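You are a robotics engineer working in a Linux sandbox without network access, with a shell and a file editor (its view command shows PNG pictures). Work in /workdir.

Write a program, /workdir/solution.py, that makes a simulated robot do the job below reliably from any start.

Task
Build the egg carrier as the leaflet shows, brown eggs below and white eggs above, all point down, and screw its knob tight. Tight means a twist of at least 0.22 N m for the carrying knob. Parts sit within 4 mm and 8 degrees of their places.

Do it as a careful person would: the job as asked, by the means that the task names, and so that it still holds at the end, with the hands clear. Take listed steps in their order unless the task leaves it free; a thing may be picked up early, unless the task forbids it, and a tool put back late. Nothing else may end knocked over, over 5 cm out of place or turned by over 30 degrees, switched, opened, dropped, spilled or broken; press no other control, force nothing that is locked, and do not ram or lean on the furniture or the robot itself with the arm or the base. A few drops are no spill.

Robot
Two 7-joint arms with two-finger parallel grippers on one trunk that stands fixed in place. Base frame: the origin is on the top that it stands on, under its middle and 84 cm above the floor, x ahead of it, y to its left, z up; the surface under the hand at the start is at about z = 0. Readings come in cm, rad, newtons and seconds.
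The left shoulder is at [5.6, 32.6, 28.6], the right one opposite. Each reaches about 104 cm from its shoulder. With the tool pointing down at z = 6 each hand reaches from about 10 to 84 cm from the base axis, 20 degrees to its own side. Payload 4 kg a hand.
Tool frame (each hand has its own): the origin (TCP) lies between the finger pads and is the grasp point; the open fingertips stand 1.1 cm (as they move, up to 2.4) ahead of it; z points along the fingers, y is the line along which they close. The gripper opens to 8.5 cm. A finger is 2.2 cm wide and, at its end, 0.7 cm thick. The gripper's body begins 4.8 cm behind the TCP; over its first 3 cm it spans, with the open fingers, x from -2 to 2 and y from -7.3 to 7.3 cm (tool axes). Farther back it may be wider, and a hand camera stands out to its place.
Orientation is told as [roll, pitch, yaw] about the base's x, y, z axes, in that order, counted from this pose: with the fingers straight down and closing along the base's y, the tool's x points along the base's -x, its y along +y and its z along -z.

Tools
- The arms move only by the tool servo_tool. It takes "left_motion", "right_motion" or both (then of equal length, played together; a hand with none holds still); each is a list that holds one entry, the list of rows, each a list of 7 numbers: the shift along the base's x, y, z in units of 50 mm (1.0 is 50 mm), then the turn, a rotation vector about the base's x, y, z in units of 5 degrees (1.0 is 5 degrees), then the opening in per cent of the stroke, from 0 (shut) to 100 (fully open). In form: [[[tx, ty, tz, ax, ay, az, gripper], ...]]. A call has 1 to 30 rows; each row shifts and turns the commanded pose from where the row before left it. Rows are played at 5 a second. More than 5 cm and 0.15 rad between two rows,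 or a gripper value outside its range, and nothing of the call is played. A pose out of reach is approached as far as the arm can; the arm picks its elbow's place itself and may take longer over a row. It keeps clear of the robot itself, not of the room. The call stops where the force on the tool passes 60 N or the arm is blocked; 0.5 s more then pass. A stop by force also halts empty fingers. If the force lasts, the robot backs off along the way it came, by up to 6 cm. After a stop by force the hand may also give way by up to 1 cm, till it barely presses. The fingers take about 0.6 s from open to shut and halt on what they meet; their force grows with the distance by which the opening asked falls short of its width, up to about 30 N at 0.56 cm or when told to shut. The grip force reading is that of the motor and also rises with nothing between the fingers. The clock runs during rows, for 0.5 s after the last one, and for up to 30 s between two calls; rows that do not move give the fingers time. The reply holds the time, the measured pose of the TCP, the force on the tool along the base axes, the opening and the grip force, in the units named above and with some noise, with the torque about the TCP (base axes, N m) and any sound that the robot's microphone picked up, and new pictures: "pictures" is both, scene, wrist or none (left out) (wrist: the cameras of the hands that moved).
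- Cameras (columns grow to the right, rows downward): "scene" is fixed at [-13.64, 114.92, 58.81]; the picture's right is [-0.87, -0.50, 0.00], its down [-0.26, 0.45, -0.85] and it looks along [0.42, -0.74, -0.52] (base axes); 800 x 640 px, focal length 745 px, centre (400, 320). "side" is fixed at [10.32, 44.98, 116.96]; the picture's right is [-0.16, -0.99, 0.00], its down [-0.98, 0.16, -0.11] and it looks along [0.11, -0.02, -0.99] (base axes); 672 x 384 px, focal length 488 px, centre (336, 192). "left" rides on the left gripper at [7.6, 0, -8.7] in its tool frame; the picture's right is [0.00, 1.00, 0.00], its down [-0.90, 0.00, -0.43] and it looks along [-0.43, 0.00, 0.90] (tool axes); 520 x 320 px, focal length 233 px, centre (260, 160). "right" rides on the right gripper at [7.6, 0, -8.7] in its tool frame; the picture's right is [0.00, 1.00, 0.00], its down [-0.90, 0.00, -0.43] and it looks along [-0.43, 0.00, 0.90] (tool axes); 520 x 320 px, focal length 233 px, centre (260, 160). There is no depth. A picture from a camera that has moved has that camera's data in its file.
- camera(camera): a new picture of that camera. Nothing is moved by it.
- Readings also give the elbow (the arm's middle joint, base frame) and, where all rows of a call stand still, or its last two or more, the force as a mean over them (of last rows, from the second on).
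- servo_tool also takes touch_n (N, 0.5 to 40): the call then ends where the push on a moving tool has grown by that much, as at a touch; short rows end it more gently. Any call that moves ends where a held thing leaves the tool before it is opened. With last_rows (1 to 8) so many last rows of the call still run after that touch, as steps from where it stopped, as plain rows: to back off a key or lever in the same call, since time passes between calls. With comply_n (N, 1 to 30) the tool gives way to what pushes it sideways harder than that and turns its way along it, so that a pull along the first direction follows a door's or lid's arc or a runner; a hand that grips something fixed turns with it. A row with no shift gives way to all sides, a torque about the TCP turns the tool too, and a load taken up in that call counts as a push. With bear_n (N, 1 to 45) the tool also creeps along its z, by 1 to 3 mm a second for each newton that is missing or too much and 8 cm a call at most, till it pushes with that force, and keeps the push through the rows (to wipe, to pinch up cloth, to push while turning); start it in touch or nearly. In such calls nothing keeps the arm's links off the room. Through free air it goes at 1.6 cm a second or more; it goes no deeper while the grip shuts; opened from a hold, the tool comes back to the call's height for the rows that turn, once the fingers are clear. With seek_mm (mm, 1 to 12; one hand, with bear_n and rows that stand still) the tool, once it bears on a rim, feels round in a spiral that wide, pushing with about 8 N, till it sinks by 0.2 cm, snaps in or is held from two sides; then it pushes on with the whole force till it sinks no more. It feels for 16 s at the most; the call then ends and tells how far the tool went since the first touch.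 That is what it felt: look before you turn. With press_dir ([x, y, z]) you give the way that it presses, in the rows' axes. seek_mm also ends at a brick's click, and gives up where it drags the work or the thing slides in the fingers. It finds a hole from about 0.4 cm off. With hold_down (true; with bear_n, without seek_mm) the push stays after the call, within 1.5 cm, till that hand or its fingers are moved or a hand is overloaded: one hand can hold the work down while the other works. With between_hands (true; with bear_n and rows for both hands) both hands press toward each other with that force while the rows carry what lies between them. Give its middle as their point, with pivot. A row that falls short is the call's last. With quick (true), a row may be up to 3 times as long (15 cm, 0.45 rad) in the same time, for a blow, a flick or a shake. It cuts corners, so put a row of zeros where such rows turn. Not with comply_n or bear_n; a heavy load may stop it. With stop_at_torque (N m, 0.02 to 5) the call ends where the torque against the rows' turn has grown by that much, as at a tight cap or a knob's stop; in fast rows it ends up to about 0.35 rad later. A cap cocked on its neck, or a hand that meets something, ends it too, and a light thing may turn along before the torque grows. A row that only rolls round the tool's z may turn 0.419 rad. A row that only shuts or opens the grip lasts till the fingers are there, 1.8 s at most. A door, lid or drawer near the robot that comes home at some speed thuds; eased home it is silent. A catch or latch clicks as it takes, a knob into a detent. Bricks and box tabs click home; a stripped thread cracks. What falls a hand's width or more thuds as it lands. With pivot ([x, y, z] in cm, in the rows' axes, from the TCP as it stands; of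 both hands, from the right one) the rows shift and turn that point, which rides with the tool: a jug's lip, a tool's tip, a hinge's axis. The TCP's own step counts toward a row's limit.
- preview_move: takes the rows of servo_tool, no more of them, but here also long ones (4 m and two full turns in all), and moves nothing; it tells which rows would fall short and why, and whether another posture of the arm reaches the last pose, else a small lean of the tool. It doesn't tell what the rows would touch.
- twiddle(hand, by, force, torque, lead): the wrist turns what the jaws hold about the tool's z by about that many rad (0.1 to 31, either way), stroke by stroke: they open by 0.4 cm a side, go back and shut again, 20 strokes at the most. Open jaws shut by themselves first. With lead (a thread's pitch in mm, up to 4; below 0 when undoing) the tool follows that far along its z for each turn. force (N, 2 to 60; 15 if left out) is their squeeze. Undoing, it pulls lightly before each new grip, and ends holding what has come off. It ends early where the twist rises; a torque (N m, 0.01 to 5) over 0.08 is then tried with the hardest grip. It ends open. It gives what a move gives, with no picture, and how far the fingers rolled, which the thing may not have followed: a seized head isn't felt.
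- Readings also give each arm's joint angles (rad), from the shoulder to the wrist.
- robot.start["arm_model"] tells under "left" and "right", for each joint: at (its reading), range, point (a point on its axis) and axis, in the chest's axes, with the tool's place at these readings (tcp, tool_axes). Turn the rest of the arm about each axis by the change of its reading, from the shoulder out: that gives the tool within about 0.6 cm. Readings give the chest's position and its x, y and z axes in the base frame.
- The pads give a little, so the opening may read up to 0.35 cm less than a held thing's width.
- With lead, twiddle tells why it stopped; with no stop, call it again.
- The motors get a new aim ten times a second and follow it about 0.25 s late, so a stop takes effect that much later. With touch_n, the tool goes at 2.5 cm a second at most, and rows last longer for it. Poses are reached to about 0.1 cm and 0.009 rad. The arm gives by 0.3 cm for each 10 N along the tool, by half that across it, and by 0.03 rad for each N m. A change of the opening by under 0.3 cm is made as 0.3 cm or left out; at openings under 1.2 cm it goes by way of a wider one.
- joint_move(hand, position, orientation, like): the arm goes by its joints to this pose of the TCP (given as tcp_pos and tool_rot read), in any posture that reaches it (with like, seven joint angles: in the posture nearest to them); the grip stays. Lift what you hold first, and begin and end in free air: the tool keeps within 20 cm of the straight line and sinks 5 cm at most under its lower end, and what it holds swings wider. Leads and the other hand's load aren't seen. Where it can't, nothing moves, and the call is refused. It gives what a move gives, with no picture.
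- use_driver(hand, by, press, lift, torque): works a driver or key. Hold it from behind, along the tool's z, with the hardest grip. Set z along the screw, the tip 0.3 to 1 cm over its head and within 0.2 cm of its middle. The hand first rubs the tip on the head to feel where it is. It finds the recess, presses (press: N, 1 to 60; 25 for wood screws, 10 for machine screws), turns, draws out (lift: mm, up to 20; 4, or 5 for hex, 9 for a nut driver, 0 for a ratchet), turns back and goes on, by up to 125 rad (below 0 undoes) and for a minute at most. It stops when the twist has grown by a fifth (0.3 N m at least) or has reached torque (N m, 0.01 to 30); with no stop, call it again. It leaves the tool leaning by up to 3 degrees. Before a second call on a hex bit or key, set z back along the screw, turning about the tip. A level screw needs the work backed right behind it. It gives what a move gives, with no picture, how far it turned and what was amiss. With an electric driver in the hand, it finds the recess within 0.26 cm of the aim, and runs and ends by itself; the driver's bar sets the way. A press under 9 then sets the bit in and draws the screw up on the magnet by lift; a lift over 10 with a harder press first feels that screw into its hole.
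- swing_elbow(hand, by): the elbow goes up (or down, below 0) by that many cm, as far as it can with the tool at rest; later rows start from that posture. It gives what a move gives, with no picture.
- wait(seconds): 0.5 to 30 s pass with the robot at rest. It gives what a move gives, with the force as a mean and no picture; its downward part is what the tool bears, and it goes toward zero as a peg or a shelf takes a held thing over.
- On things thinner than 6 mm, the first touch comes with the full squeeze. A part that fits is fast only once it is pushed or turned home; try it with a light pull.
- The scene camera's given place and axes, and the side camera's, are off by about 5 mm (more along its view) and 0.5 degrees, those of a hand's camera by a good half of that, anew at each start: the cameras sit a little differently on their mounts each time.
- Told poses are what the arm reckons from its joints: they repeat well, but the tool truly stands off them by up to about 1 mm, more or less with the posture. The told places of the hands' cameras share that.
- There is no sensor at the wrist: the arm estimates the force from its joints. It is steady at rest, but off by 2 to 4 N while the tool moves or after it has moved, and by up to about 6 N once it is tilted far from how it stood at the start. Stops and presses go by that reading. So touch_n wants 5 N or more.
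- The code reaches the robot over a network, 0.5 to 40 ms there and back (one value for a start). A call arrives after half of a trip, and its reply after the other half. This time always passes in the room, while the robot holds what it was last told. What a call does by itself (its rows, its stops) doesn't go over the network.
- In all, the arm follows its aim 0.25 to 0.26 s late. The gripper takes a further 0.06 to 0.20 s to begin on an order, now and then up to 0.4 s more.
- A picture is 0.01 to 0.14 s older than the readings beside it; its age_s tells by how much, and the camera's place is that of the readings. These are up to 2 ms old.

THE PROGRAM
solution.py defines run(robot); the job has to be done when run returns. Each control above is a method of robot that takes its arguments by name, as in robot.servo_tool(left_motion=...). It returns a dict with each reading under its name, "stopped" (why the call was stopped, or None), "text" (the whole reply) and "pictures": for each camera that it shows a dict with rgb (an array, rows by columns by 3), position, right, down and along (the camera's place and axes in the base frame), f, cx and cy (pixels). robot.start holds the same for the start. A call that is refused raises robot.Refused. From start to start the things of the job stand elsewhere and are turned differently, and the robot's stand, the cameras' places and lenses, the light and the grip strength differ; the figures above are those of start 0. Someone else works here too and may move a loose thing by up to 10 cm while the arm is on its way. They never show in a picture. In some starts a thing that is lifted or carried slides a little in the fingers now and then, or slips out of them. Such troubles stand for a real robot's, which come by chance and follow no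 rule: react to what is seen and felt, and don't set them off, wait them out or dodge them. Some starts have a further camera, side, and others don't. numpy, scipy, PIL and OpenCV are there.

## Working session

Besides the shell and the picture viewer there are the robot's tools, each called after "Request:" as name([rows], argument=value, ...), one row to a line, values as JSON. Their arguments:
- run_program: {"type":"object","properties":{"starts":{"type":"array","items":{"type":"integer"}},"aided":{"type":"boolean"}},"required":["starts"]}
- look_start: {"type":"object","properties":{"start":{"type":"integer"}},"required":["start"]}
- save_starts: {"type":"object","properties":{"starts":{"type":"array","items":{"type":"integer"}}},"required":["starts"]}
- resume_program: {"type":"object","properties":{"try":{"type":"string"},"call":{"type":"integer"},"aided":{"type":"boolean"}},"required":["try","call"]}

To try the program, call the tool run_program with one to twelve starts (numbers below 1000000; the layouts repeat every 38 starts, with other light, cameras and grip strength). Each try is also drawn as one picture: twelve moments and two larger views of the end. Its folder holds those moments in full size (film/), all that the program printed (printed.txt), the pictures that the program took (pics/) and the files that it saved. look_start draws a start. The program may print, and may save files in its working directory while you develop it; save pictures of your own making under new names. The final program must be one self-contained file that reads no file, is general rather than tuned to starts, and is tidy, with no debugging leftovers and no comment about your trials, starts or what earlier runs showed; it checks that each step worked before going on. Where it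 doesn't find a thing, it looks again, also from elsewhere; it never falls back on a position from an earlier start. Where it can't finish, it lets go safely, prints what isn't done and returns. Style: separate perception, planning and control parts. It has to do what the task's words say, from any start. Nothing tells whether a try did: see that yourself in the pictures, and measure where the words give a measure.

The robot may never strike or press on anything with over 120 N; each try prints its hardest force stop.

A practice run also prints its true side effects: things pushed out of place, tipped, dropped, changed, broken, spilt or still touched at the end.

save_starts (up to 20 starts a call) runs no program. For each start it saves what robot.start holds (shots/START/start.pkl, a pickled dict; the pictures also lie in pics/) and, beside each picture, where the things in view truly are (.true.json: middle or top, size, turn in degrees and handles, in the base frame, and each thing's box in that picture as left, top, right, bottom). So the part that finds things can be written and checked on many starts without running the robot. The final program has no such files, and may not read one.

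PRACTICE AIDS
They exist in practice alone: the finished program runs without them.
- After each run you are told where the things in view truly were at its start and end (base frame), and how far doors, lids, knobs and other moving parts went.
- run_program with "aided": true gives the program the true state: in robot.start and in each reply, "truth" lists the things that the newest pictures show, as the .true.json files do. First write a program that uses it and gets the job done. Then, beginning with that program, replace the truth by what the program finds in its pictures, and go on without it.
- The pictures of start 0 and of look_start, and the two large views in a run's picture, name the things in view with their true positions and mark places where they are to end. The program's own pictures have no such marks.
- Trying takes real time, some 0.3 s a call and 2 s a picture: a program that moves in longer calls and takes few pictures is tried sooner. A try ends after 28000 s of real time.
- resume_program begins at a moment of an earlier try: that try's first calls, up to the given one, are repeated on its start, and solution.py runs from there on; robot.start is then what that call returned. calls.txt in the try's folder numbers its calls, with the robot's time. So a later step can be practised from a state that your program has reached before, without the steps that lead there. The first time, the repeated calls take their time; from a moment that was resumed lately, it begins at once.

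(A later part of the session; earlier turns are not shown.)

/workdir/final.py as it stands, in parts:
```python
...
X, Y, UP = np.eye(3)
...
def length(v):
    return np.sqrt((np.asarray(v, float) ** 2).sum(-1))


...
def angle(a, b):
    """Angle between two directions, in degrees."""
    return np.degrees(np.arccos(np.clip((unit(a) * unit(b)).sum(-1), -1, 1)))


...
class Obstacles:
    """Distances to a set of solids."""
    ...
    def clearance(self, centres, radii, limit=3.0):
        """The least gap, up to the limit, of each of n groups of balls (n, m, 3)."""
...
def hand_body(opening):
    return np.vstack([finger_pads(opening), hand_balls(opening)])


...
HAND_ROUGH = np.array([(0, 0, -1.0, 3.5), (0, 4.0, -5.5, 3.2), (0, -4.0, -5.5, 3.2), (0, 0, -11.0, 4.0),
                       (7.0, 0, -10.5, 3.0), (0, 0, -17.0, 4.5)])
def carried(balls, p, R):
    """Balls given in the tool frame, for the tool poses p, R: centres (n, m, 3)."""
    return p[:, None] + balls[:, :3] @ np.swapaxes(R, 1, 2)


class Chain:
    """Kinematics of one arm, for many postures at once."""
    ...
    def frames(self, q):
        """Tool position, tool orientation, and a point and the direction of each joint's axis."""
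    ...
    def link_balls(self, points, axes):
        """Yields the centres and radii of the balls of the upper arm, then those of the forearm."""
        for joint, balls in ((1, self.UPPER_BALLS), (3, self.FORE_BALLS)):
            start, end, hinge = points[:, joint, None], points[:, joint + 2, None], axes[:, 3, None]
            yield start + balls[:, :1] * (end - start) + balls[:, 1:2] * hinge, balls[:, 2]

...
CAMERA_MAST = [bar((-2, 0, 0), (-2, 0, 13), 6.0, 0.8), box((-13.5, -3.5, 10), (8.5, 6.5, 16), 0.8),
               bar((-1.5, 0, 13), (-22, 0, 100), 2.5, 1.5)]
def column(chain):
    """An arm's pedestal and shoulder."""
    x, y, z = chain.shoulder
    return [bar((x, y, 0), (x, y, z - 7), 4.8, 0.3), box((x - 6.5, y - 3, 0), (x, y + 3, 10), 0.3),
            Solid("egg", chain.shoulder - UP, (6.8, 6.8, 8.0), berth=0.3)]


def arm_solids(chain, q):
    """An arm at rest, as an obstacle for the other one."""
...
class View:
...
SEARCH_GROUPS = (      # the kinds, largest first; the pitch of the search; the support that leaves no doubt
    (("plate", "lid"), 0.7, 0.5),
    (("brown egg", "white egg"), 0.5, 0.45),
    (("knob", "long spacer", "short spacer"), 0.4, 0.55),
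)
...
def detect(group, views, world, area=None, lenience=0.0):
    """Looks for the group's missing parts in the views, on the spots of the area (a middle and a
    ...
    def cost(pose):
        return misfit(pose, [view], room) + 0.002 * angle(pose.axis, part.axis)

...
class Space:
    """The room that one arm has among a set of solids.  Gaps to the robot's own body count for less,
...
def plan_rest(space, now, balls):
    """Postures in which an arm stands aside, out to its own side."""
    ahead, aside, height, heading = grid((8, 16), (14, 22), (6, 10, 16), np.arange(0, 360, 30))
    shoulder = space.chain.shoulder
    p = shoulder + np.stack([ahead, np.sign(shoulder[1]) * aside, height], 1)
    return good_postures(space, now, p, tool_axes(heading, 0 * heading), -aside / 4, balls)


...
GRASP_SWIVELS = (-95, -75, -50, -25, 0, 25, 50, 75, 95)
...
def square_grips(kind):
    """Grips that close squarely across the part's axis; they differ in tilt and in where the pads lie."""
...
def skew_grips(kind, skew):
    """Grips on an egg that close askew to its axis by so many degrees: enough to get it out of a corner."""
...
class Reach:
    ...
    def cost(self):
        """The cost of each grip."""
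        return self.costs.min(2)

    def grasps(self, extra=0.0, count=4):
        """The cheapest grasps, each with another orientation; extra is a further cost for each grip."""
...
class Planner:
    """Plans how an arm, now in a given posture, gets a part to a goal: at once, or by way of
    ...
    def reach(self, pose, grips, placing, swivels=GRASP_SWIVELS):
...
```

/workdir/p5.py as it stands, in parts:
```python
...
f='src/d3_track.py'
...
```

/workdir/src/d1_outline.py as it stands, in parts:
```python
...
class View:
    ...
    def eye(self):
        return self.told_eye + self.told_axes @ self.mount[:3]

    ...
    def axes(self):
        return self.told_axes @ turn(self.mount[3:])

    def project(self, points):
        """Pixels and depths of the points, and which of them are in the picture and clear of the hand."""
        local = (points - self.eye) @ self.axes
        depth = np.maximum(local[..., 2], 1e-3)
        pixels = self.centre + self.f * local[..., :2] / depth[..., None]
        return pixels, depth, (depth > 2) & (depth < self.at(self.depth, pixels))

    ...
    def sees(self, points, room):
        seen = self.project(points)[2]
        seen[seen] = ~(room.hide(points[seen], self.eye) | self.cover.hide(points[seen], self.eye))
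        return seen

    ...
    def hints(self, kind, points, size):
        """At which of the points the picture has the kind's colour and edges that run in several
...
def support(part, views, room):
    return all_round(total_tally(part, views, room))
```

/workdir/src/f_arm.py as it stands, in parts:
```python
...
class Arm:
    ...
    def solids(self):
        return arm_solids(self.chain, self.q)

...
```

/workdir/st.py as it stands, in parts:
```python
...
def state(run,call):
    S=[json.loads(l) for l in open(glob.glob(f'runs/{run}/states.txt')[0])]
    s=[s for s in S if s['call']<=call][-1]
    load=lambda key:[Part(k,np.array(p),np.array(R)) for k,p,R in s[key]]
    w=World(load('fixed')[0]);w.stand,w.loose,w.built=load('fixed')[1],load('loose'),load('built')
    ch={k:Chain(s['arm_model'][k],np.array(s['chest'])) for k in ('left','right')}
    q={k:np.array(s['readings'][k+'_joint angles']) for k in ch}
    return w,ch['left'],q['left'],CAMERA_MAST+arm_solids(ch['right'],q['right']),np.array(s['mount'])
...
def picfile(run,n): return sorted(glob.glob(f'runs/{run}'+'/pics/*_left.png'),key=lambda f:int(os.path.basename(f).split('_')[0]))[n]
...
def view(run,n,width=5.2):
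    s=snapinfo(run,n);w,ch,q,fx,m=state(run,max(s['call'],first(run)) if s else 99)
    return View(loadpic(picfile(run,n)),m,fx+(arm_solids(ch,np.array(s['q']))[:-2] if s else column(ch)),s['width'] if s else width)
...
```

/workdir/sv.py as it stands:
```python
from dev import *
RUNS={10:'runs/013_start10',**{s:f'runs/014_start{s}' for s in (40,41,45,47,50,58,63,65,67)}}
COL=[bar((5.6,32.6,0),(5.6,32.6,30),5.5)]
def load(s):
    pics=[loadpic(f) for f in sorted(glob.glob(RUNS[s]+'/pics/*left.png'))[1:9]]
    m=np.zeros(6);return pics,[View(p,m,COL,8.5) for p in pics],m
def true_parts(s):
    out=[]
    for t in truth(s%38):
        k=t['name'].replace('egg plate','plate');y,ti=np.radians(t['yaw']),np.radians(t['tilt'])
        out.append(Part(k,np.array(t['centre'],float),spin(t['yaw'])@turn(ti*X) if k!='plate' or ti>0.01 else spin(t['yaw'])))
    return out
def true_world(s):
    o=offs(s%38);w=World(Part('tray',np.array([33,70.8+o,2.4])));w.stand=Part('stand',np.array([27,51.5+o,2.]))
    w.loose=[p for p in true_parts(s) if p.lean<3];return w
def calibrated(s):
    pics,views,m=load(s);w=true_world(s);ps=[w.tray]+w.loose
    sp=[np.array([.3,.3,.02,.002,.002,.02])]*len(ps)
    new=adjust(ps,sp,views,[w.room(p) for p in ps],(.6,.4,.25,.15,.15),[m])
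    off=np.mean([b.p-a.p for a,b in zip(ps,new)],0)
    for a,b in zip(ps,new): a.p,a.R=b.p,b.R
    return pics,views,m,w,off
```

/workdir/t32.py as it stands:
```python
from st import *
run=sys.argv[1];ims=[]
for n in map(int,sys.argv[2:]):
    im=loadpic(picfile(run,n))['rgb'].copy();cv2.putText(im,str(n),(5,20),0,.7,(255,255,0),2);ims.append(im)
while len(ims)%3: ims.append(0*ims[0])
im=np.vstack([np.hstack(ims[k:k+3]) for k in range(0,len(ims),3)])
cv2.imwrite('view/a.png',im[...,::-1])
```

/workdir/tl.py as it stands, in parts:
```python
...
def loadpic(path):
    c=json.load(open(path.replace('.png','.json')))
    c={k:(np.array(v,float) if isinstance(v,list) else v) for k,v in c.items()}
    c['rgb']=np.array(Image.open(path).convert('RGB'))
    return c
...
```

```bash
cd /workdir && grep -n "PLACE knob" runs/030_start317/log.txt | head -1; awk '/PLACE knob/{f=1} f' runs/030_start317/log.txt | cut -c1-230 | head -70; cat runs/030_start317/printed.txt | head -8
```

```text
309:[653 p115 t1116 c166 m371] == PLACE knob [27.01 51.41 22.14]
[653 p115 t1116 c166 m371] == PLACE knob [27.01 51.41 22.14]
[672 p118 t1146 c168 m371]   examined knob [ 41.43 -16.64   1.79] lean 180.0 was [ 41.47 -16.66   1.79] 179.96 presence 0.73 misfit 0.32
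[672 p118 t1146 c184 m371]   options [12.6  13.24 13.35 13.51]
[672 p118 t1146 c184 m371]   take knob [ 41.43 -16.64   1.79] lean 180.0 4 to knob [32.04 14.95  3.2 ] lean 90.0
[681 p119 t1177 c185 m371]   locate knob [ 41.5 -16.7   1.8] lean 180.0 moved [ 0.07 -0.06  0.01] presence 0.62
[684 p120 t1182 c185 m371]   locate knob [ 41.48 -16.67   1.8 ] lean 180.0 moved [ 0.03 -0.01  0.01] presence 0.58
[685 p120 t1184 c185 m371]   gripped 3.52 tool lean 52.71 q [ 1.17  0.97 -0.03  2.06 -0.68 -0.85  0.12]
[694 p121 t1198 c186 m371]   in hand knob [31.85 14.56 10.21] lean 93.8 slid [ 0.4  -0.   -0.17] [ 0.73  3.97 -7.36] presence 0.84 misfit 0.4 0.47
[694 p121 t1198 c186 m371]   hover tool lean 37.34 q [ 1.1   0.59 -0.04  2.06  0.66  1.02  0.44]
[698 p121 t1205 c186 m371] == PLACE knob [27.01 51.41 22.14]
[714 p124 t1231 c187 m371]   examined knob [32.05 14.82  3.2 ] lean 90.0 was [32.04 14.95  3.2 ] 90.0 presence 0.71 misfit 0.36
[714 p124 t1231 c188 m371]   options [3.96]
[714 p124 t1231 c188 m371]   take knob [32.05 14.82  3.2 ] lean 90.0 4 to goal
[722 p125 t1246 c189 m371]   locate knob [32.1  14.87  3.2 ] lean 90.0 moved [ 0.05  0.05 -0.01] presence 0.72
[725 p126 t1251 c189 m371]   locate knob [32.04 14.88  3.19] lean 90.0 moved [-0.02  0.04 -0.01] presence 0.72
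[726 p126 t1253 c189 m371]   gripped 3.48 tool lean 52.37 q [-0.84  1.48 -1.24  2.01  0.64  0.86  1.46]
[728 p126 t1257 c190 m371]   !!TEXT heard: thud
[728 p126 t1257 c190 m371]     arm [30.88 20.49 14.86] [ 0.22 -0.34 -0.26] F [-0.1, 3.7, -2.0] T [-0.54 -0.05  0.39] w 0.0 | stopped (left hand): the held thing left the tool; the commanded pose is now the measured one 
[728 p126 t1257 c190 m371]   loose in hand 0.0 0.0 stopped (left hand): the held thing left the tool; the commanded pose is now the measured one
[728 p126 t1257 c190 m371]   SLIPPED [30.88 20.49 14.86] 0.0
[728 p126 t1257 c190 m371]   LOST [30.88 20.49 14.86]
[740 p129 t1273 c191 m371]   slid tray [32.79 70.45  2.41] by [-0.    0.05 -0.  ] presence 0.88
[740 p129 t1273 c192 m371] found 13.0 ['knob [31.34 18.29  3.19] lean 90.0'] missing []
[740 p129 t1273 c192 m371] == PLACE knob [27.01 51.41 22.14]
[762 p132 t1312 c193 m371]   examined knob [31.35 18.26  3.19] lean 90.0 was [31.34 18.29  3.19] 90.0 presence 0.72 misfit 0.33
[762 p132 t1312 c194 m371]   options [3.82]
[762 p132 t1312 c194 m371]   take knob [31.35 18.26  3.19] lean 90.0 4 to goal
[769 p133 t1323 c195 m371]   locate knob [31.35 18.26  3.2 ] lean 90.0 moved [0.   0.   0.01] presence 0.5
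[772 p134 t1328 c195 m371]   locate knob [31.32 18.32  3.19] lean 90.0 moved [-0.02  0.06  0.  ] presence 0.71
[773 p134 t1330 c195 m371]   gripped 3.56 tool lean 52.6 q [-0.97  1.48 -1.24  2.05  0.65  0.89  1.49]
[774 p134 t1332 c195 m371]     arm [32.08 19.72 11.48] [ 0.   -0.   -0.02] F [0.3, 3.3, -3.2] T [-0.52 -0.12  0.26] w 0.0 | stopped in row 5 (left hand): the held thing left the tool; the commanded pose is now the measured one 
[774 p134 t1332 c195 m371]   loose in hand 0.0 0.0 stopped in row 5 (left hand): the held thing left the tool; the commanded pose is now the measured one
[774 p134 t1332 c195 m371]   SLIPPED [32.08 19.72 11.48] 0.0
[774 p134 t1332 c195 m371]   LOST [32.08 19.72 11.48]
[788 p137 t1350 c196 m371]   slid tray [32.75 70.4   2.41] by [-0.03 -0.04 -0.  ] presence 0.72
[788 p137 t1350 c196 m371] found 13.0 [] missing ['knob']
[806 p140 t1380 c198 m371]   slid tray [32.54 70.35  2.41] by [-0.21 -0.06 -0.  ] presence 0.8
[806 p140 t1380 c199 m371] found 22.0 [] missing ['knob']
[861 p148 t1472 c206 m371]   slid tray [32.8  70.28  2.41] by [ 0.25 -0.07 -0.  ] presence 0.9
[861 p148 t1472 c214 m371] doubt knob [29.83 64.28  4.81] lean 178.2 0.41
[879 p151 t1511 c215 m371] doubt knob [29.78 70.21  5.2 ] lean 180.0 0.27
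[898 p154 t1544 c216 m371] found None [] missing ['knob']
[928 p162 t1590 c223 m371]   slid tray [32.8  70.29  2.41] by [-0.    0.02 -0.  ] presence 0.88
[928 p162 t1590 c231 m371] found None [] missing ['knob']
[928 p162 t1590 c231 m371] == PLACE knob [27.01 51.41 22.14]
[964 p170 t1657 c237 m371]   slid tray [32.8  70.28  2.41] by [ 0.01 -0.01  0.  ] presence 0.93
[964 p170 t1657 c241 m371] doubt knob [41.   64.44  5.21] lean 0.0 0.36
[983 p173 t1695 c243 m371] doubt knob [40.92 70.27  5.21] lean 0.0 0.22
[1006 p176 t1736 c244 m371] doubt knob [29.77 64.29  5.21] lean 0.0 0.2
[1030 p179 t1778 c245 m371] found None [] missing ['knob']
[1092 p187 t1892 c255 m371]   slid tray [32.77 70.31  2.41] by [-0.03  0.03 -0.  ] presence 0.92
[1092 p187 t1892 c262 m371] found None [] missing ['knob']
A plate has left the fingers.
A white egg has left the fingers.
At 1257 s, heard: thud.
A knob has left the fingers.
A knob has left the fingers.
Traceback (most recent call last):
  File "solution.py", line 2581, in run
    job.build()
```

View /workdir/runs/030_start317/film.png

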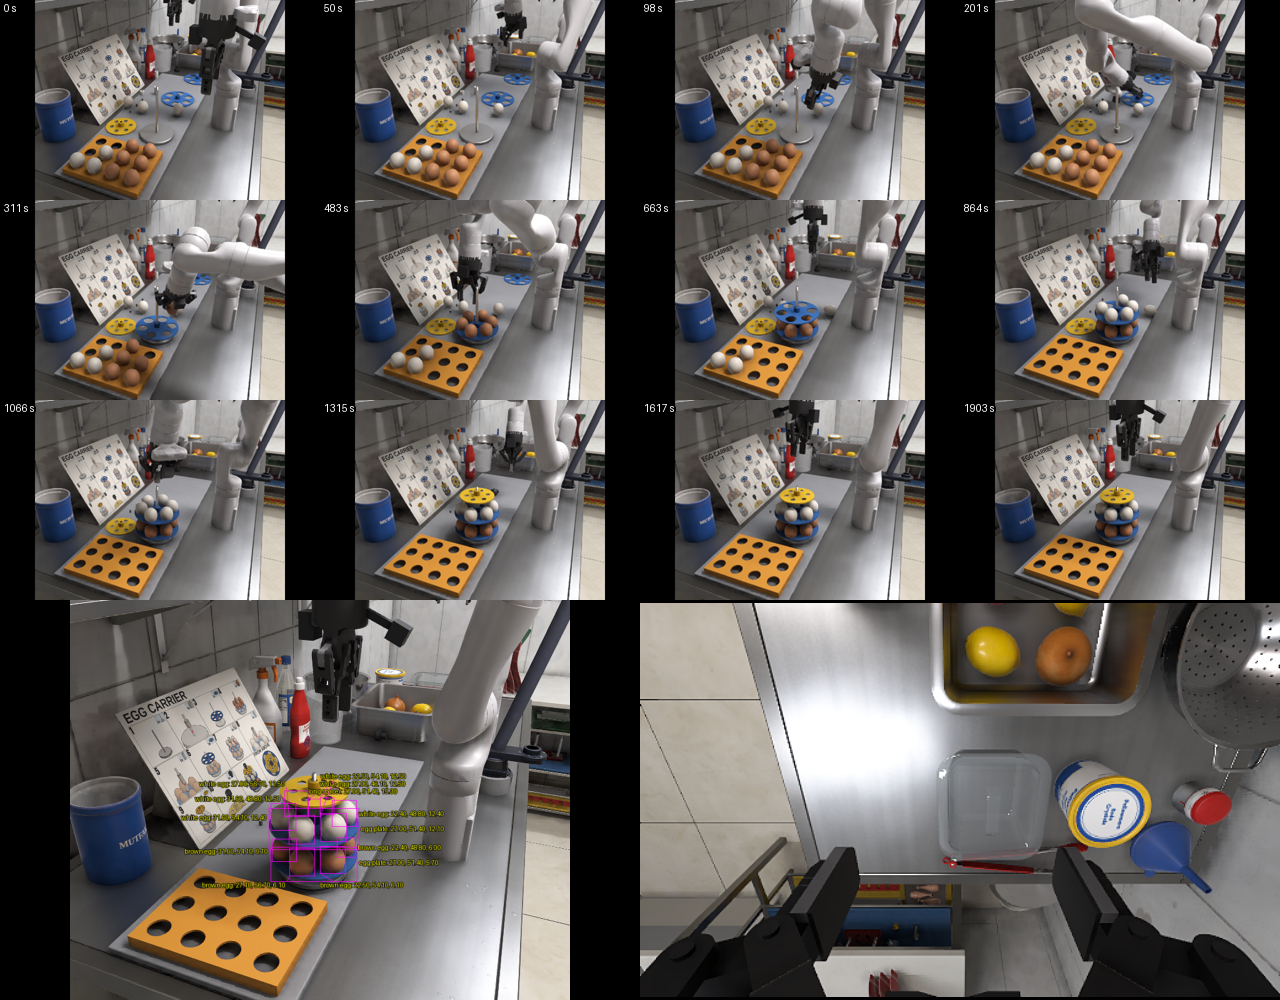

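```bash
cd /workdir && ls runs/030_start317/ ; python t32.py 030_start317 120 121 126 134 135 136 137 138 139; grep -l "examined knob" runs/*/log.txt; for f in $(grep -l "examined knob" runs/*/log.txt); do echo "## $f"; awk '/PLACE knob/{f=1} f' $f | grep "take\|gripped\|in hand\|SLIP" | cut -c1-200; done; sed -n 40,94p src/b_parts.py
```

```text
calls.txt
film
film.png
log.txt
moves.txt
pics
printed.txt
snaps.txt
solution.py
states.txt
runs/016_start3/log.txt
runs/018_start26/log.txt
runs/021_start123/log.txt
runs/024_start203/log.txt
runs/025_start241/log.txt
runs/030_start314/log.txt
runs/030_start317/log.txt
## runs/016_start3/log.txt
[456 p115 t923 c96]   take knob [46.59 18.19  3.18] lean 0.0 4 to knob [34.98 57.43  3.2 ] lean 0.0
[465 p117 t942 c96]   gripped 3.48 tool lean 22.52 q [-1.83 -1.23 -1.62  2.27 -1.68  1.1  -2.09]
[470 p118 t956 c96]   in hand knob [34.97 57.45 10.26] lean 0.3 slid [-0.01  0.01  0.06] [-0.2   0.09  0.  ] presence 0.69 misfit 0.22
[482 p121 t978 c102]   take knob [34.98 57.32  3.17] lean 0.0 4 to knob [34.98 57.43  3.2 ] lean 0.0
[488 p123 t991 c103]   gripped 3.59 tool lean 7.51 q [-0.76  0.53 -0.    2.19 -0.2   0.31 -2.46]
[492 p124 t995 c103]   in hand knob [35.02 57.4  10.18] lean 0.2 slid [-0.04 -0.04  0.06] [ 0.03  0.11 -0.02] presence 0.77 misfit 0.19
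[503 p127 t1016 c109]   take knob [34.96 57.32  3.18] lean 0.0 4 to knob [34.98 57.43  3.2 ] lean 0.0
[510 p129 t1032 c110]   gripped 3.59 tool lean 15.01 q [-1.06  0.67 -0.73  2.29  1.41  0.62  1.02]
[513 p130 t1034 c110]   in hand knob [35.   57.53 10.23] lean 0.1 slid [-0.1  -0.    0.13] [ 0.06 -0.07  0.  ] presence 0.73 misfit 0.21
[525 p133 t1057 c116]   take knob [34.95 57.25  3.2 ] lean 0.0 4 to knob [34.98 57.43  3.2 ] lean 0.0
[531 p135 t1070 c116]   gripped 3.59 tool lean 7.39 q [-1.24  0.66 -0.64  2.12  0.62  0.47  0.42]
[535 p136 t1073 c117]   in hand knob [34.9  57.33 10.35] lean 1.6 slid [-0.05  0.07 -0.04] [-0.96 -1.47 -5.15] presence 0.82 misfit 0.2
[548 p139 t1100 c123]   take knob [35.02 57.32  3.18] lean 0.0 4 to knob [34.98 57.43  3.2 ] lean 0.0
[554 p141 t1113 c123]   gripped 3.59 tool lean 7.39 q [-1.24  0.66 -0.65  2.11  0.62  0.48  0.41]
[558 p142 t1116 c123]   in hand knob [34.96 57.33 10.34] lean 1.9 slid [-0.02  0.08 -0.05] [-1.23 -1.61 -4.98] presence 0.85 misfit 0.19
[571 p145 t1142 c130]   take knob [35.03 57.34  3.19] lean 0.0 4 to knob [34.98 57.43  3.2 ] lean 0.0
[577 p147 t1156 c131]   gripped 3.55 tool lean 7.62 q [-1.24  0.66 -0.64  2.11  0.62  0.47  0.43]
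[581 p148 t1159 c131]   in hand knob [34.93 57.35 10.31] lean 1.6 slid [-0.01  0.07 -0.05] [-0.93 -1.37 -4.8 ] presence 0.86 misfit 0.2
[593 p151 t1184 c138]   take knob [35.04 57.33  3.19] lean 0.0 4 to knob [34.98 57.43  3.2 ] lean 0.0
[599 p153 t1199 c138]   gripped 3.55 tool lean 7.39 q [-1.24  0.66 -0.64  2.11  0.62  0.48  0.42]
[603 p154 t1202 c138]   in hand knob [34.95 57.37 10.35] lean 1.5 slid [-0.03  0.06 -0.07] [-0.78 -1.29 -3.59] presence 0.86 misfit 0.21
[616 p157 t1229 c145]   take knob [35.02 57.28  3.21] lean 0.0 4 to knob [34.98 57.43  3.2 ] lean 0.0
[622 p159 t1243 c145]   gripped 3.55 tool lean 7.51 q [-1.24  0.66 -0.64  2.11  0.62  0.47  0.43]
[626 p160 t1246 c146]   in hand knob [34.95 57.37 10.29] lean 1.6 slid [ 0.    0.06 -0.05] [-0.78 -1.48 -4.02] presence 0.86 misfit 0.2
[639 p163 t1272 c152]   take knob [35.03 57.32  3.18] lean 0.0 4 to knob [34.98 57.43  3.2 ] lean 0.0
[645 p165 t1286 c153]   gripped 3.51 tool lean 7.39 q [-1.24  0.66 -0.64  2.11  0.62  0.48  0.43]
[649 p166 t1289 c153]   in hand knob [34.98 57.35 10.31] lean 1.5 slid [-0.02  0.04  0.01] [-0.56 -1.47 -2.64] presence 0.84 misfit 0.21
[662 p169 t1316 c160]   take knob [35.02 57.33  3.19] lean 0.0 4 to knob [34.98 57.43  3.2 ] lean 0.0
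[668 p171 t1329 c160]   gripped 3.51 tool lean 7.51 q [-1.23  0.66 -0.63  2.12  0.61  0.47  0.43]
[672 p172 t1333 c160]   in hand knob [34.96 57.37 10.34] lean 1.7 slid [ 0.02  0.07 -0.04] [-1.01 -1.23 -5.  ] presence 0.85 misfit 0.23
## runs/018_start26/log.txt
[394 p0 t771 c9]   take knob [23.54 37.56  3.23] lean 0.0 4 to knob [31.98 10.08  3.2 ] lean 0.0
[403 p2 t798 c10]   gripped 3.46 tool lean 30.2 q [-1.1   0.75 -0.65  2.27  0.24  0.72 -0.77]
[409 p3 t809 c10]   in hand knob [32.09 10.07 10.24] lean 0.1 slid [-0.08 -0.01  0.07] [-0.08  0.01 -0.01] presence 0.78 misfit 0.18
[419 p6 t825 c11]   take knob [31.97 10.04  3.22] lean 0.0 4 to goal
[425 p8 t833 c11]   gripped 3.53 tool lean 0.26 q [ 0.71  0.53 -0.01  2.17  0.01  0.44 -1.25]
[431 p9 t843 c12]   in hand knob [27.08 61.52 24.23] lean 0.5 slid [-0.05  0.03  0.02] [-0.37  0.28  0.6 ] presence 0.73 misfit 0.25
## runs/021_start123/log.txt
[486 p127 t925 c108]   take knob [22.43 11.29  3.21] lean 0.0 4 to goal
[495 p129 t947 c108]   gripped 3.52 tool lean 7.51 q [ 0.3   0.63 -0.73  2.28  0.62  0.56 -1.25]
[500 p130 t956 c109]   in hand knob [26.91 51.41 24.36] lean 2.0 slid [-0.14  0.03  0.02] [-0.89 -1.6  -4.28] presence 0.41 misfit 0.66
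[503 p131 t959 c109]   in hand knob [26.95 51.39 24.33] lean 1.7 slid [-0.14  0.01  0.03] [-0.56 -1.63 -3.29] presence 0.41 misfit 0.65
[508 p132 t967 c110]   in hand knob [32.22 15.16  9.84] lean 0.6 slid [-0.23 -0.04  0.44] [ 0.31 -0.39  0.26] presence 0.71 misfit 0.37
[511 p133 t969 c110]   in hand knob [32.11 14.94 10.3 ] lean 0.2 slid [ 0.02 -0.02  0.02] [ 0.15  0.08 -0.11] presence 0.7 misfit 0.37
[521 p136 t995 c114]   take knob [32.04 14.68  3.19] lean 0.0 4 to goal
[527 p138 t1006 c114]   gripped 3.52 tool lean 15.13 q [ 0.37  0.68 -0.73  2.26  1.13  0.78  0.36]
[531 p139 t1013 c115]   in hand knob [27.02 51.62 24.22] lean 0.6 slid [-0.1  -0.03  0.15] [-0.21 -0.52 -0.37] presence 0.57 misfit 0.38
[534 p140 t1016 c115]   in hand knob [27.03 51.53 22.51] lean 0.1 slid [ 0.01 -0.    0.  ] [ 0.08 -0.04  0.07] presence 0.5 misfit 0.4
[546 p143 t1029 c115]   gripped 3.48 tool lean 1.46 q [-0.64  0.    0.07  2.07  0.03  1.06  1.47]
## runs/024_start203/log.txt
[531 p100 t867 c115]   take knob [ 41.55 -16.54   1.79] lean 180.0 0 to goal
## runs/025_start241/log.txt
[554 p99 t946 c126]   take knob [ 41.54 -16.63   1.77] lean 180.0 4 to knob [32.03 15.07  3.2 ] lean 90.0
[566 p101 t979 c126]   gripped 3.53 tool lean 52.31 q [ 1.17  0.96 -0.04  2.07 -0.68 -0.84  0.11]
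[575 p102 t994 c127]   in hand knob [31.87 14.84 10.27] lean 92.7 slid [ 0.26  0.   -0.13] [ 0.69  2.61 -6.67] presence 0.89 misfit 0.33 0.43
[594 p105 t1025 c129]   take knob [32.09 15.01  3.06] lean 90.4 4 to goal
[605 p107 t1043 c129]   gripped 3.49 tool lean 53.0 q [-0.84  1.49 -1.23  1.99  0.62  0.89  1.5 ]
[613 p108 t1055 c130]   in hand knob [27.03 51.41 24.13] lean 0.1 slid [ 0.08  0.04 -0.05] [-0.   -0.02 -0.  ] presence 0.74 misfit 0.26 0.26
[633 p112 t1081 c132]   gripped 3.6 tool lean 0.21 q [-0.69  0.01  0.04  2.07  0.    1.05  0.73]
## runs/030_start314/log.txt
[746 p134 t1290 c220 m391]   take knob [22.97 -5.22  3.19] lean 0.0 4 to goal
[758 p136 t1311 c220 m391]   gripped 3.52 tool lean 15.13 q [ 0.58  0.67 -0.6   2.12  0.63  0.3   0.21]
[759 p136 t1313 c220 m391]   loose in hand 0.0 0.0 stopped in row 5 (left hand): the held thing left the tool; the commanded pose is now the measured one
[759 p136 t1313 c220 m391]   SLIPPED [22.97 -5.15 12.58] 0.0
[803 p145 t1379 c226 m391]   take knob [32.23 -8.65  2.92] lean 63.3 4 to goal
[810 p147 t1390 c227 m391]   gripped 3.55 tool lean 25.9 q [ 0.95  0.85 -0.56  1.81  1.17  0.98  0.73]
[819 p148 t1406 c227 m391]   in hand knob [27.14 31.48 24.38] lean 0.3 slid [ 0.03  0.06 -0.15] [-0.  0.  0.] presence 0.62 misfit 0.34 0.34
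[835 p152 t1424 c227 m391]   gripped 3.6 tool lean 0.17 q [ 0.04 -0.16 -0.03  2.22 -0.    1.08 -2.68]
## runs/030_start317/log.txt
[672 p118 t1146 c184 m371]   take knob [ 41.43 -16.64   1.79] lean 180.0 4 to knob [32.04 14.95  3.2 ] lean 90.0
[685 p120 t1184 c185 m371]   gripped 3.52 tool lean 52.71 q [ 1.17  0.97 -0.03  2.06 -0.68 -0.85  0.12]
[694 p121 t1198 c186 m371]   in hand knob [31.85 14.56 10.21] lean 93.8 slid [ 0.4  -0.   -0.17] [ 0.73  3.97 -7.36] presence 0.84 misfit 0.4 0.47
[714 p124 t1231 c188 m371]   take knob [32.05 14.82  3.2 ] lean 90.0 4 to goal
[726 p126 t1253 c189 m371]   gripped 3.48 tool lean 52.37 q [-0.84  1.48 -1.24  2.01  0.64  0.86  1.46]
[728 p126 t1257 c190 m371]   loose in hand 0.0 0.0 stopped (left hand): the held thing left the tool; the commanded pose is now the measured one
[728 p126 t1257 c190 m371]   SLIPPED [30.88 20.49 14.86] 0.0
[762 p132 t1312 c194 m371]   take knob [31.35 18.26  3.19] lean 90.0 4 to goal
[773 p134 t1330 c195 m371]   gripped 3.56 tool lean 52.6 q [-0.97  1.48 -1.24  2.05  0.65  0.89  1.49]
[774 p134 t1332 c195 m371]   loose in hand 0.0 0.0 stopped in row 5 (left hand): the held thing left the tool; the commanded pose is now the measured one
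[774 p134 t1332 c195 m371]   SLIPPED [32.08 19.72 11.48] 0.0


def bar(a, b, radius, berth=0.0):
    a, b = np.array(a, float), np.array(b, float)
    return Solid("drum", (a + b) / 2, (radius, radius, length(b - a) / 2), upright_to(unit(b - a)), berth)


@dataclass(frozen=True)
class Shape:
    """A round part: its profile (radius, height above its middle) from the underside round to
    the top, the width and the stretch of its axis at which it is gripped, and the ring of six
    holes that it may have."""
    profile: tuple
    grip: tuple = ()
    hole_ring: float = 0.0
    hole_radius: float = 0.0

    @cached_property
    def drums(self):
        """Radius, bottom and top of the drums that enclose it."""
        return [(max(r, s), a, b) for (r, a), (s, b) in zip(self.profile, self.profile[1:]) if b > a]

    @cached_property
    def radius(self):
        return max(r for r, _ in self.profile)

    @cached_property
    def half_height(self):
        return -min(z for _, z in self.profile)


def egg_shape(radius=2.14, half=2.85, taper=0.105):
    t = np.linspace(0, np.pi, 61)
    return Shape(tuple(zip(radius * np.sin(t) * (1 - taper * np.cos(t)), -half * np.cos(t))), (2 * radius, 0.3, 0.3))


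def bored(*outside):
    """The profile of a part that slides on the post."""
    low, high = outside[0][1], outside[-1][1]
    return (BORE, low + 0.3), (BORE, low), *outside, (BORE, high), (BORE, high - 0.3)


BORE, POST_RADIUS, POST_LENGTH = 0.5, 0.45, 18.4
SHAPES = {
    "brown egg": egg_shape(),
    "white egg": egg_shape(),
    "short spacer": Shape(bored((1.0, -1.0), (1.0, 1.0)), (2.0, -1.0, 1.0)),
    "long spacer": Shape(bored((1.0, -2.1), (1.0, 2.1)), (2.0, -2.1, 2.1)),
    "plate": Shape(bored((7.8, -1.1), (7.8, -0.75), (1.1, -0.75), (1.1, 1.1)), (2.2, -0.75, 1.1), 5.3, 1.85),
    "lid": Shape(bored((5.8, -1.1), (5.8, -0.75), (1.1, -0.75), (1.1, 1.1)), (2.2, -0.75, 1.1), 3.6, 0.8),
    "knob": Shape(((0.45, -1.5), (0.45, -1.8), (0.95, -1.8), (0.95, -0.3), (1.8, 0.0), (1.8, 1.4), (1.4, 1.8),
                   (0, 1.8)), (3.6, 0.0, 1.4)),
    "stand": Shape(((0, -0.6), (6.0, -0.6), (6.0, 0.6), (POST_RADIUS, 0.6), (POST_RADIUS, 17.2),
                    (0.4, 17.2), (0.4, 0.6 + POST_LENGTH), (0, 0.6 + POST_LENGTH))),
    "tray": Shape(((0, -1.0), (15.3, -1.0))),
```

View /workdir/view/a.png

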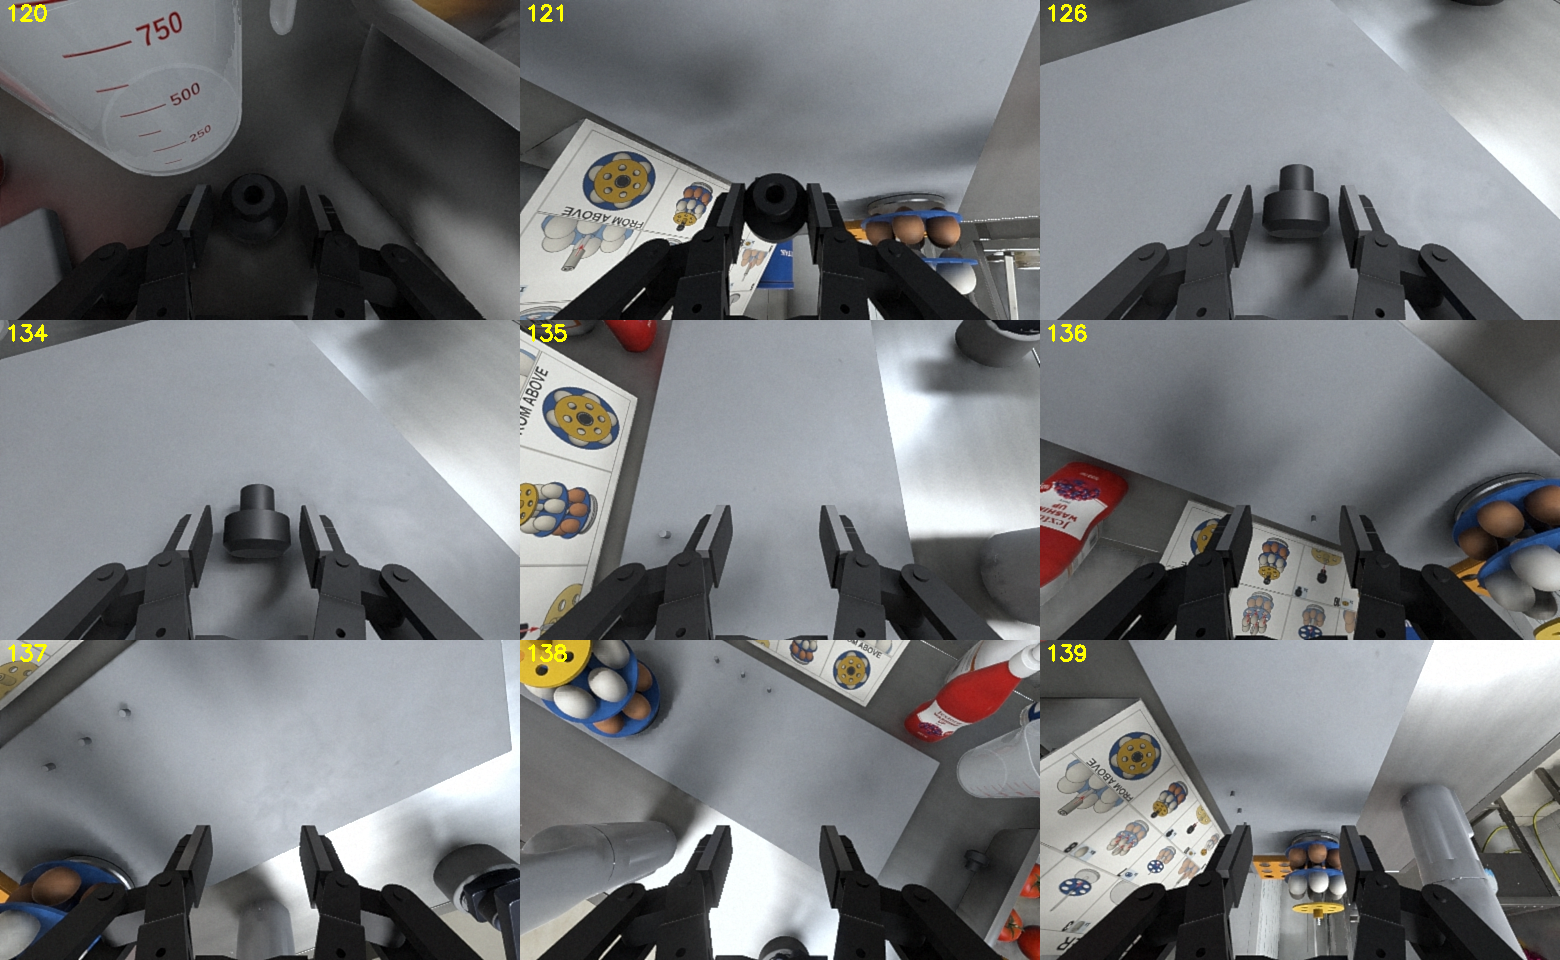

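```bash
cd /workdir && cat > t81.py <<'EOF'
from st import *
run='030_start317'
w,ch,q,fx,m=state(run,760)
w.loose=[]
v=view(run,138)
ray=v.axes@[*((np.array([455,218])-v.centre)/v.f),1]
P=v.eye+ray*(1.8-v.eye[2])/ray[2]
print(P, w.kitchen.origin)
ims=[]
vs={n:view(run,n) for n in range(135,149)}
room=w.room()
for n,v in vs.items():
    s=v.sees(P[None],room)[0]
    uv=v.project(P[None])[0][0]
    print(n,s,uv.round(),length(v.eye-P).round(), v.hints('knob',P[None,None],1.8).any())
    if 0<uv[0]<520 and 0<uv[1]<320:
        im=np.pad(loadpic(picfile(run,n))['rgb'],((40,40),(40,40),(0,0)));u,y=uv.astype(int)
        c=cv2.resize(np.clip(im[y:y+80,u:u+80].astype(float)*2,0,255).astype(np.uint8),None,fx=4,fy=4,interpolation=cv2.INTER_CUBIC);cv2.putText(c,str(n),(5,20),0,0.7,(255,255,0),2);ims.append(c)
cv2.imwrite('view/a.png',np.hstack(ims[:5])[:,:,::-1])
views=[vs[n] for n in range(141,149)]
d=detect(SEARCH_GROUPS[2],views,w,(P,6.0))
print([(p.p,p.lean,support(p,views,w.room(p))) for p in w.loose+d])
EOF
python t81.py; sed -n 1,314p src/d1_outline.py | grep -n "def \|^class" 
```

```text
[ 34.87 -20.77   1.8 ] [26.79 51.15  0.  ]
135 False [242. -77.] 58.0 False
136 False [-296. -124.] 44.0 False
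137 False [ 701. -172.] 45.0 False
138 True [455. 218.] 58.0 True
139 False [ -180. -3352.] 29.0 False
140 True [270. 204.] 79.0 True
141 False [276. 365.] 107.0 False
142 False [ 167. -585.] 72.0 False
143 True [295. 275.] 67.0 True
144 False [186.  -5.] 42.0 True
145 True [137. 119.] 47.0 True
146 False [ 72. 139.] 64.0 True
147 False [ 98. 208.] 92.0 False
148 False [  -22. -3961.] 85.0 False
[]
18:def turned_outline(eyes, profile, step, centre=(0.0, 0.0)):
52:def egg_outline(eyes, profile, step):
68:def tray_outline(eyes, step):
78:def outline(kind, eyes, step):
82:    def joined(pieces, solids=()):
101:def white_balanced(rgb):
111:class Trace:
121:    def only(self, keep):
125:class View:
129:    def __init__(self, picture, mount, cover=(), opening=None):
142:    def _mask_hand(self, opening):
151:    def eye(self):
155:    def axes(self):
158:    def project(self, points):
165:    def at(self, image, pixels):
170:    def sees(self, points, room):
175:    def traces(self, kind, centres, R, step):
187:    def trace(self, part, room, step=0.3):
193:    def colour(self, kind):
200:    def shade(self, part):
205:    def grain(self, blur):
218:    def hints(self, kind, points, size):
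227:    def agreement(self, kind, trace, blur=0.5):
234:    def edges(self, kind, trace, reach):
248:def adjust(parts, spreads, views, rooms, reaches, mounts=(), frame=np.eye(3), pivot=0.0):
279:def _edge_rows(part, pivot, index, view, room, reach, mounts, size):
297:def tally(view, kind, trace, blur=0.5):
304:def total_tally(part, views, room, blur=0.5):
308:def all_round(tallies):
313:def support(part, views, room):
```

View /workdir/view/a.png

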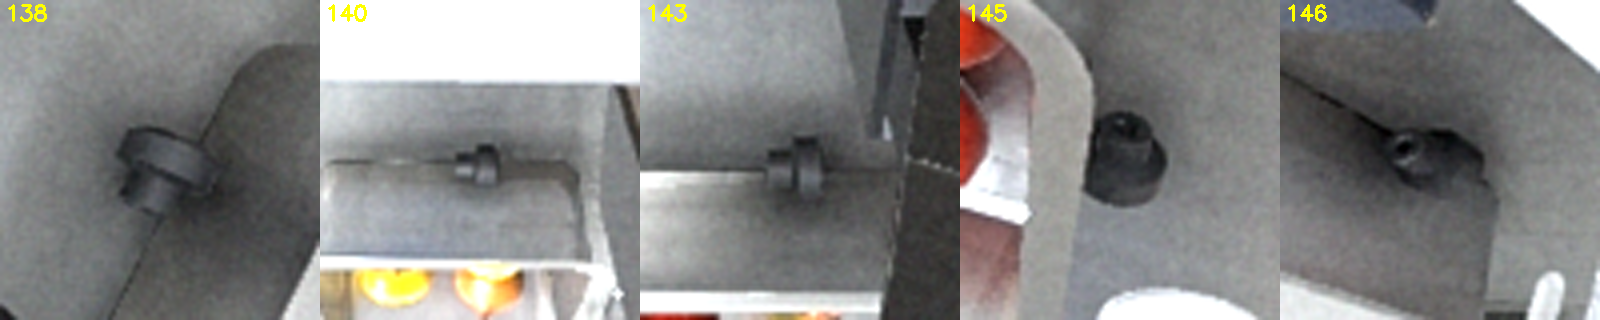

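```bash
cd /workdir && cat > t82.py <<'EOF'
from st import *
run='030_start333'
w,ch,q,fx,m=state(run,103)
def parts(q,ch=ch):
    q=np.array(q)[None]
    p,R,points,axes=ch.frames(q)
    (u,ur),(f,fr)=ch.link_balls(points,axes)
    fold=(length(carried(HAND_ROUGH,p,R)[:,:,None]-u[:,None])-HAND_ROUGH[:,3:]-ur)[0]
    sp=Space(ch,[])
    b=hand_body(3.0)
    own=[Obstacles([s]).clearance(carried(b,p,R),b[:,3],9.0)[0] for s in column(ch)]
    fine=(length(carried(b,p,R)[:,:,None]-u[:,None])-b[:,3:]-ur)[0]
    return 'p',p[0].round(1),'fold',fold.min().round(2),np.unravel_index(fold.argmin(),fold.shape),'fine',fine.min().round(2),'own',np.round(own,2),'fore',sp.own.clearance(f[:,2:],fr[2:],9.0).round(2),'elbow',points[0,3].round(0)
for name,qq in [('ref',[-0.48,1.61,-1.66,2.25,0.66,1.66,1.53]),('ok',[-0.48,1.57,-1.64,2.22,0.65,1.65,1.55]),('ok',[-0.45,1.44,-1.52,2.24,0.62,1.56,1.68]),('at134',[-0.49,1.58,-1.63,2.25,0.66,1.64,1.56]),('grip',[-0.5,1.78,-1.54,2.24,0.89,1.7,1.52]),('ref',[-0.47,1.48,-1.79,2.4,0.71,1.56,-1.72]),('ok',[-0.44,1.35,-1.68,2.3,0.68,1.46,-1.57]),('ref',[-0.29,1.63,-1.63,2.22,0.64,1.73,1.25]),('ok',[-0.3,1.54,-1.61,2.16,0.65,1.67,0.95]),('ok',[0.17,1.46,-1.95,2.39,0.38,1.04,1.89])]:
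    print(name,*parts(qq))
# the right arm
S=[json.loads(l) for l in open(f'runs/{run}/states.txt')];s=S[1]
chr_=Chain(s['arm_model']['right'],np.array(s['chest']));qr=np.array(s['readings']['right_joint angles'])
egg=[p for p in w.loose if p.kind=='brown egg' and p.lean>45][0];print(egg.p,egg.axis)
sp=Space(ch,w.solids()+fx,1.7)
ql=plan_rest(sp,q,hand_body(5.0))[0];print('left rest',ql,ch.frames(ql)[0])
pl=Planner(w,chr_,qr,CAMERA_MAST+arm_solids(ch,ql),egg)
for skew in range(0,91,15):
    g=skew_grips(egg.kind,skew) if skew else square_grips(egg.kind)
    r=pl.reach(egg,g,False);print(skew,np.isfinite(r.cost).sum(),r.cost.min(),[(angle(gr.R[:,2],-UP).round(),gr.q.round(2)) for gr in r.grasps(count=1)])
pl=Planner(w,ch,q,fx,egg)
for sw in (GRASP_SWIVELS,(-75,-50,-25,0,25,50,75)):
  for skew in range(0,91,15):
    g=skew_grips(egg.kind,skew) if skew else square_grips(egg.kind)
    r=pl.reach(egg,g,False,sw);print('left',skew,np.isfinite(r.cost).sum(),r.cost.min(),[(angle(gr.R[:,2],-UP).round(),gr.q.round(2)) for gr in r.grasps(count=1)])
EOF
python t82.py
```

```text
ref p [13.3 28.5 11.5] fold 3.89 (np.int64(4), np.int64(0)) fine 3.63 own [0.57 4.86 2.14] fore [9.] elbow [43. 54. 28.]
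ok p [14.2 28.  11.8] fold 4.55 (np.int64(4), np.int64(0)) fine 4.44 own [1.54 5.9  3.05] fore [9.] elbow [43. 54. 29.]
ok p [13.5 28.6 11.9] fold 4.67 (np.int64(4), np.int64(0)) fine 4.37 own [0.77 4.98 2.28] fore [9.] elbow [43. 52. 35.]
at134 p [13.4 28.7 11.4] fold 4.06 (np.int64(4), np.int64(0)) fine 3.78 own [0.61 4.87 2.17] fore [9.] elbow [43. 54. 29.]
grip p [14.  28.7  4.2] fold 6.62 (np.int64(4), np.int64(0)) fine 6.05 own [1.15 5.36 5.7 ] fore [9.] elbow [42. 54. 20.]
ref p [13.1 28.8 11.4] fold 5.02 (np.int64(5), np.int64(0)) fine 5.47 own [0.48 4.63 3.02] fore [9.] elbow [43. 53. 33.]
ok p [14.8 25.2 12.4] fold 8.28 (np.int64(5), np.int64(0)) fine 8.45 own [3.6  7.15 5.66] fore [9.] elbow [43. 52. 38.]
ref p [13.  28.7 11.7] fold 4.92 (np.int64(1), np.int64(0)) fine 4.44 own [0.32 4.34 3.31] fore [9.] elbow [46. 46. 27.]
ok p [14.9 25.9 11.8] fold 6.36 (np.int64(1), np.int64(0)) fine 6.65 own [2.89 6.62 7.55] fore [9.] elbow [46. 47. 31.]
ok p [-5.3 19.7 24.8] fold 8.76 (np.int64(5), np.int64(0)) fine 6.25 own [6.81 9.   2.01] fore [9.] elbow [47. 27. 34.]
[12.65 28.94  2.1 ] [-0.98  0.21  0.05]
left rest [ 0.72 -0.49  1.03  1.72  0.42  1.68 -2.32] [[22.01 55.01 38.58]]
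0 40 2.611674158052386 [(np.float64(48.0), array([ 1.29,  1.12,  0.49,  1.03, -1.18,  1.6 ,  2.28]))]
15 9 2.8730920980153587 [(np.float64(33.0), array([ 1.45,  0.93,  0.54,  1.29, -1.08,  1.28, -1.09]))]
30 9 3.1145448175416615 [(np.float64(33.0), array([ 1.52,  0.86,  0.58,  1.47, -1.17,  1.11, -1.21]))]
45 8 3.6414227841256404 [(np.float64(32.0), array([ 1.6 ,  0.8 ,  0.61,  1.62, -1.26,  0.94, -1.35]))]
60 0 inf []
75 0 inf []
90 0 inf []
left 0 26 2.953535133213325 [(np.float64(56.0), array([ 1.01,  1.03,  1.09,  2.25, -0.46,  1.41, -2.3 ]))]
left 15 5 2.9640299666855934 [(np.float64(53.0), array([ 0.94,  0.78,  0.64,  2.27, -0.27,  1.18, -2.66]))]
left 30 5 3.185350738144735 [(np.float64(53.0), array([ 1.13,  0.78,  0.64,  2.27, -0.23,  1.15, -2.63]))]
left 45 6 3.621256174455695 [(np.float64(52.0), array([ 1.33,  0.77,  0.65,  2.28, -0.18,  1.13, -2.59]))]
left 60 0 inf []
left 75 0 inf []
left 90 0 inf []
left 0 26 2.953535133213325 [(np.float64(56.0), array([ 1.01,  1.03,  1.09,  2.25, -0.46,  1.41, -2.3 ]))]
left 15 5 2.9640299666855934 [(np.float64(53.0), array([ 0.94,  0.78,  0.64,  2.27, -0.27,  1.18, -2.66]))]
left 30 5 3.185350738144735 [(np.float64(53.0), array([ 1.13,  0.78,  0.64,  2.27, -0.23,  1.15, -2.63]))]
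left 45 6 3.621256174455695 [(np.float64(52.0), array([ 1.33,  0.77,  0.65,  2.28, -0.18,  1.13, -2.59]))]
left 60 0 inf []
left 75 0 inf []
left 90 0 inf []
```

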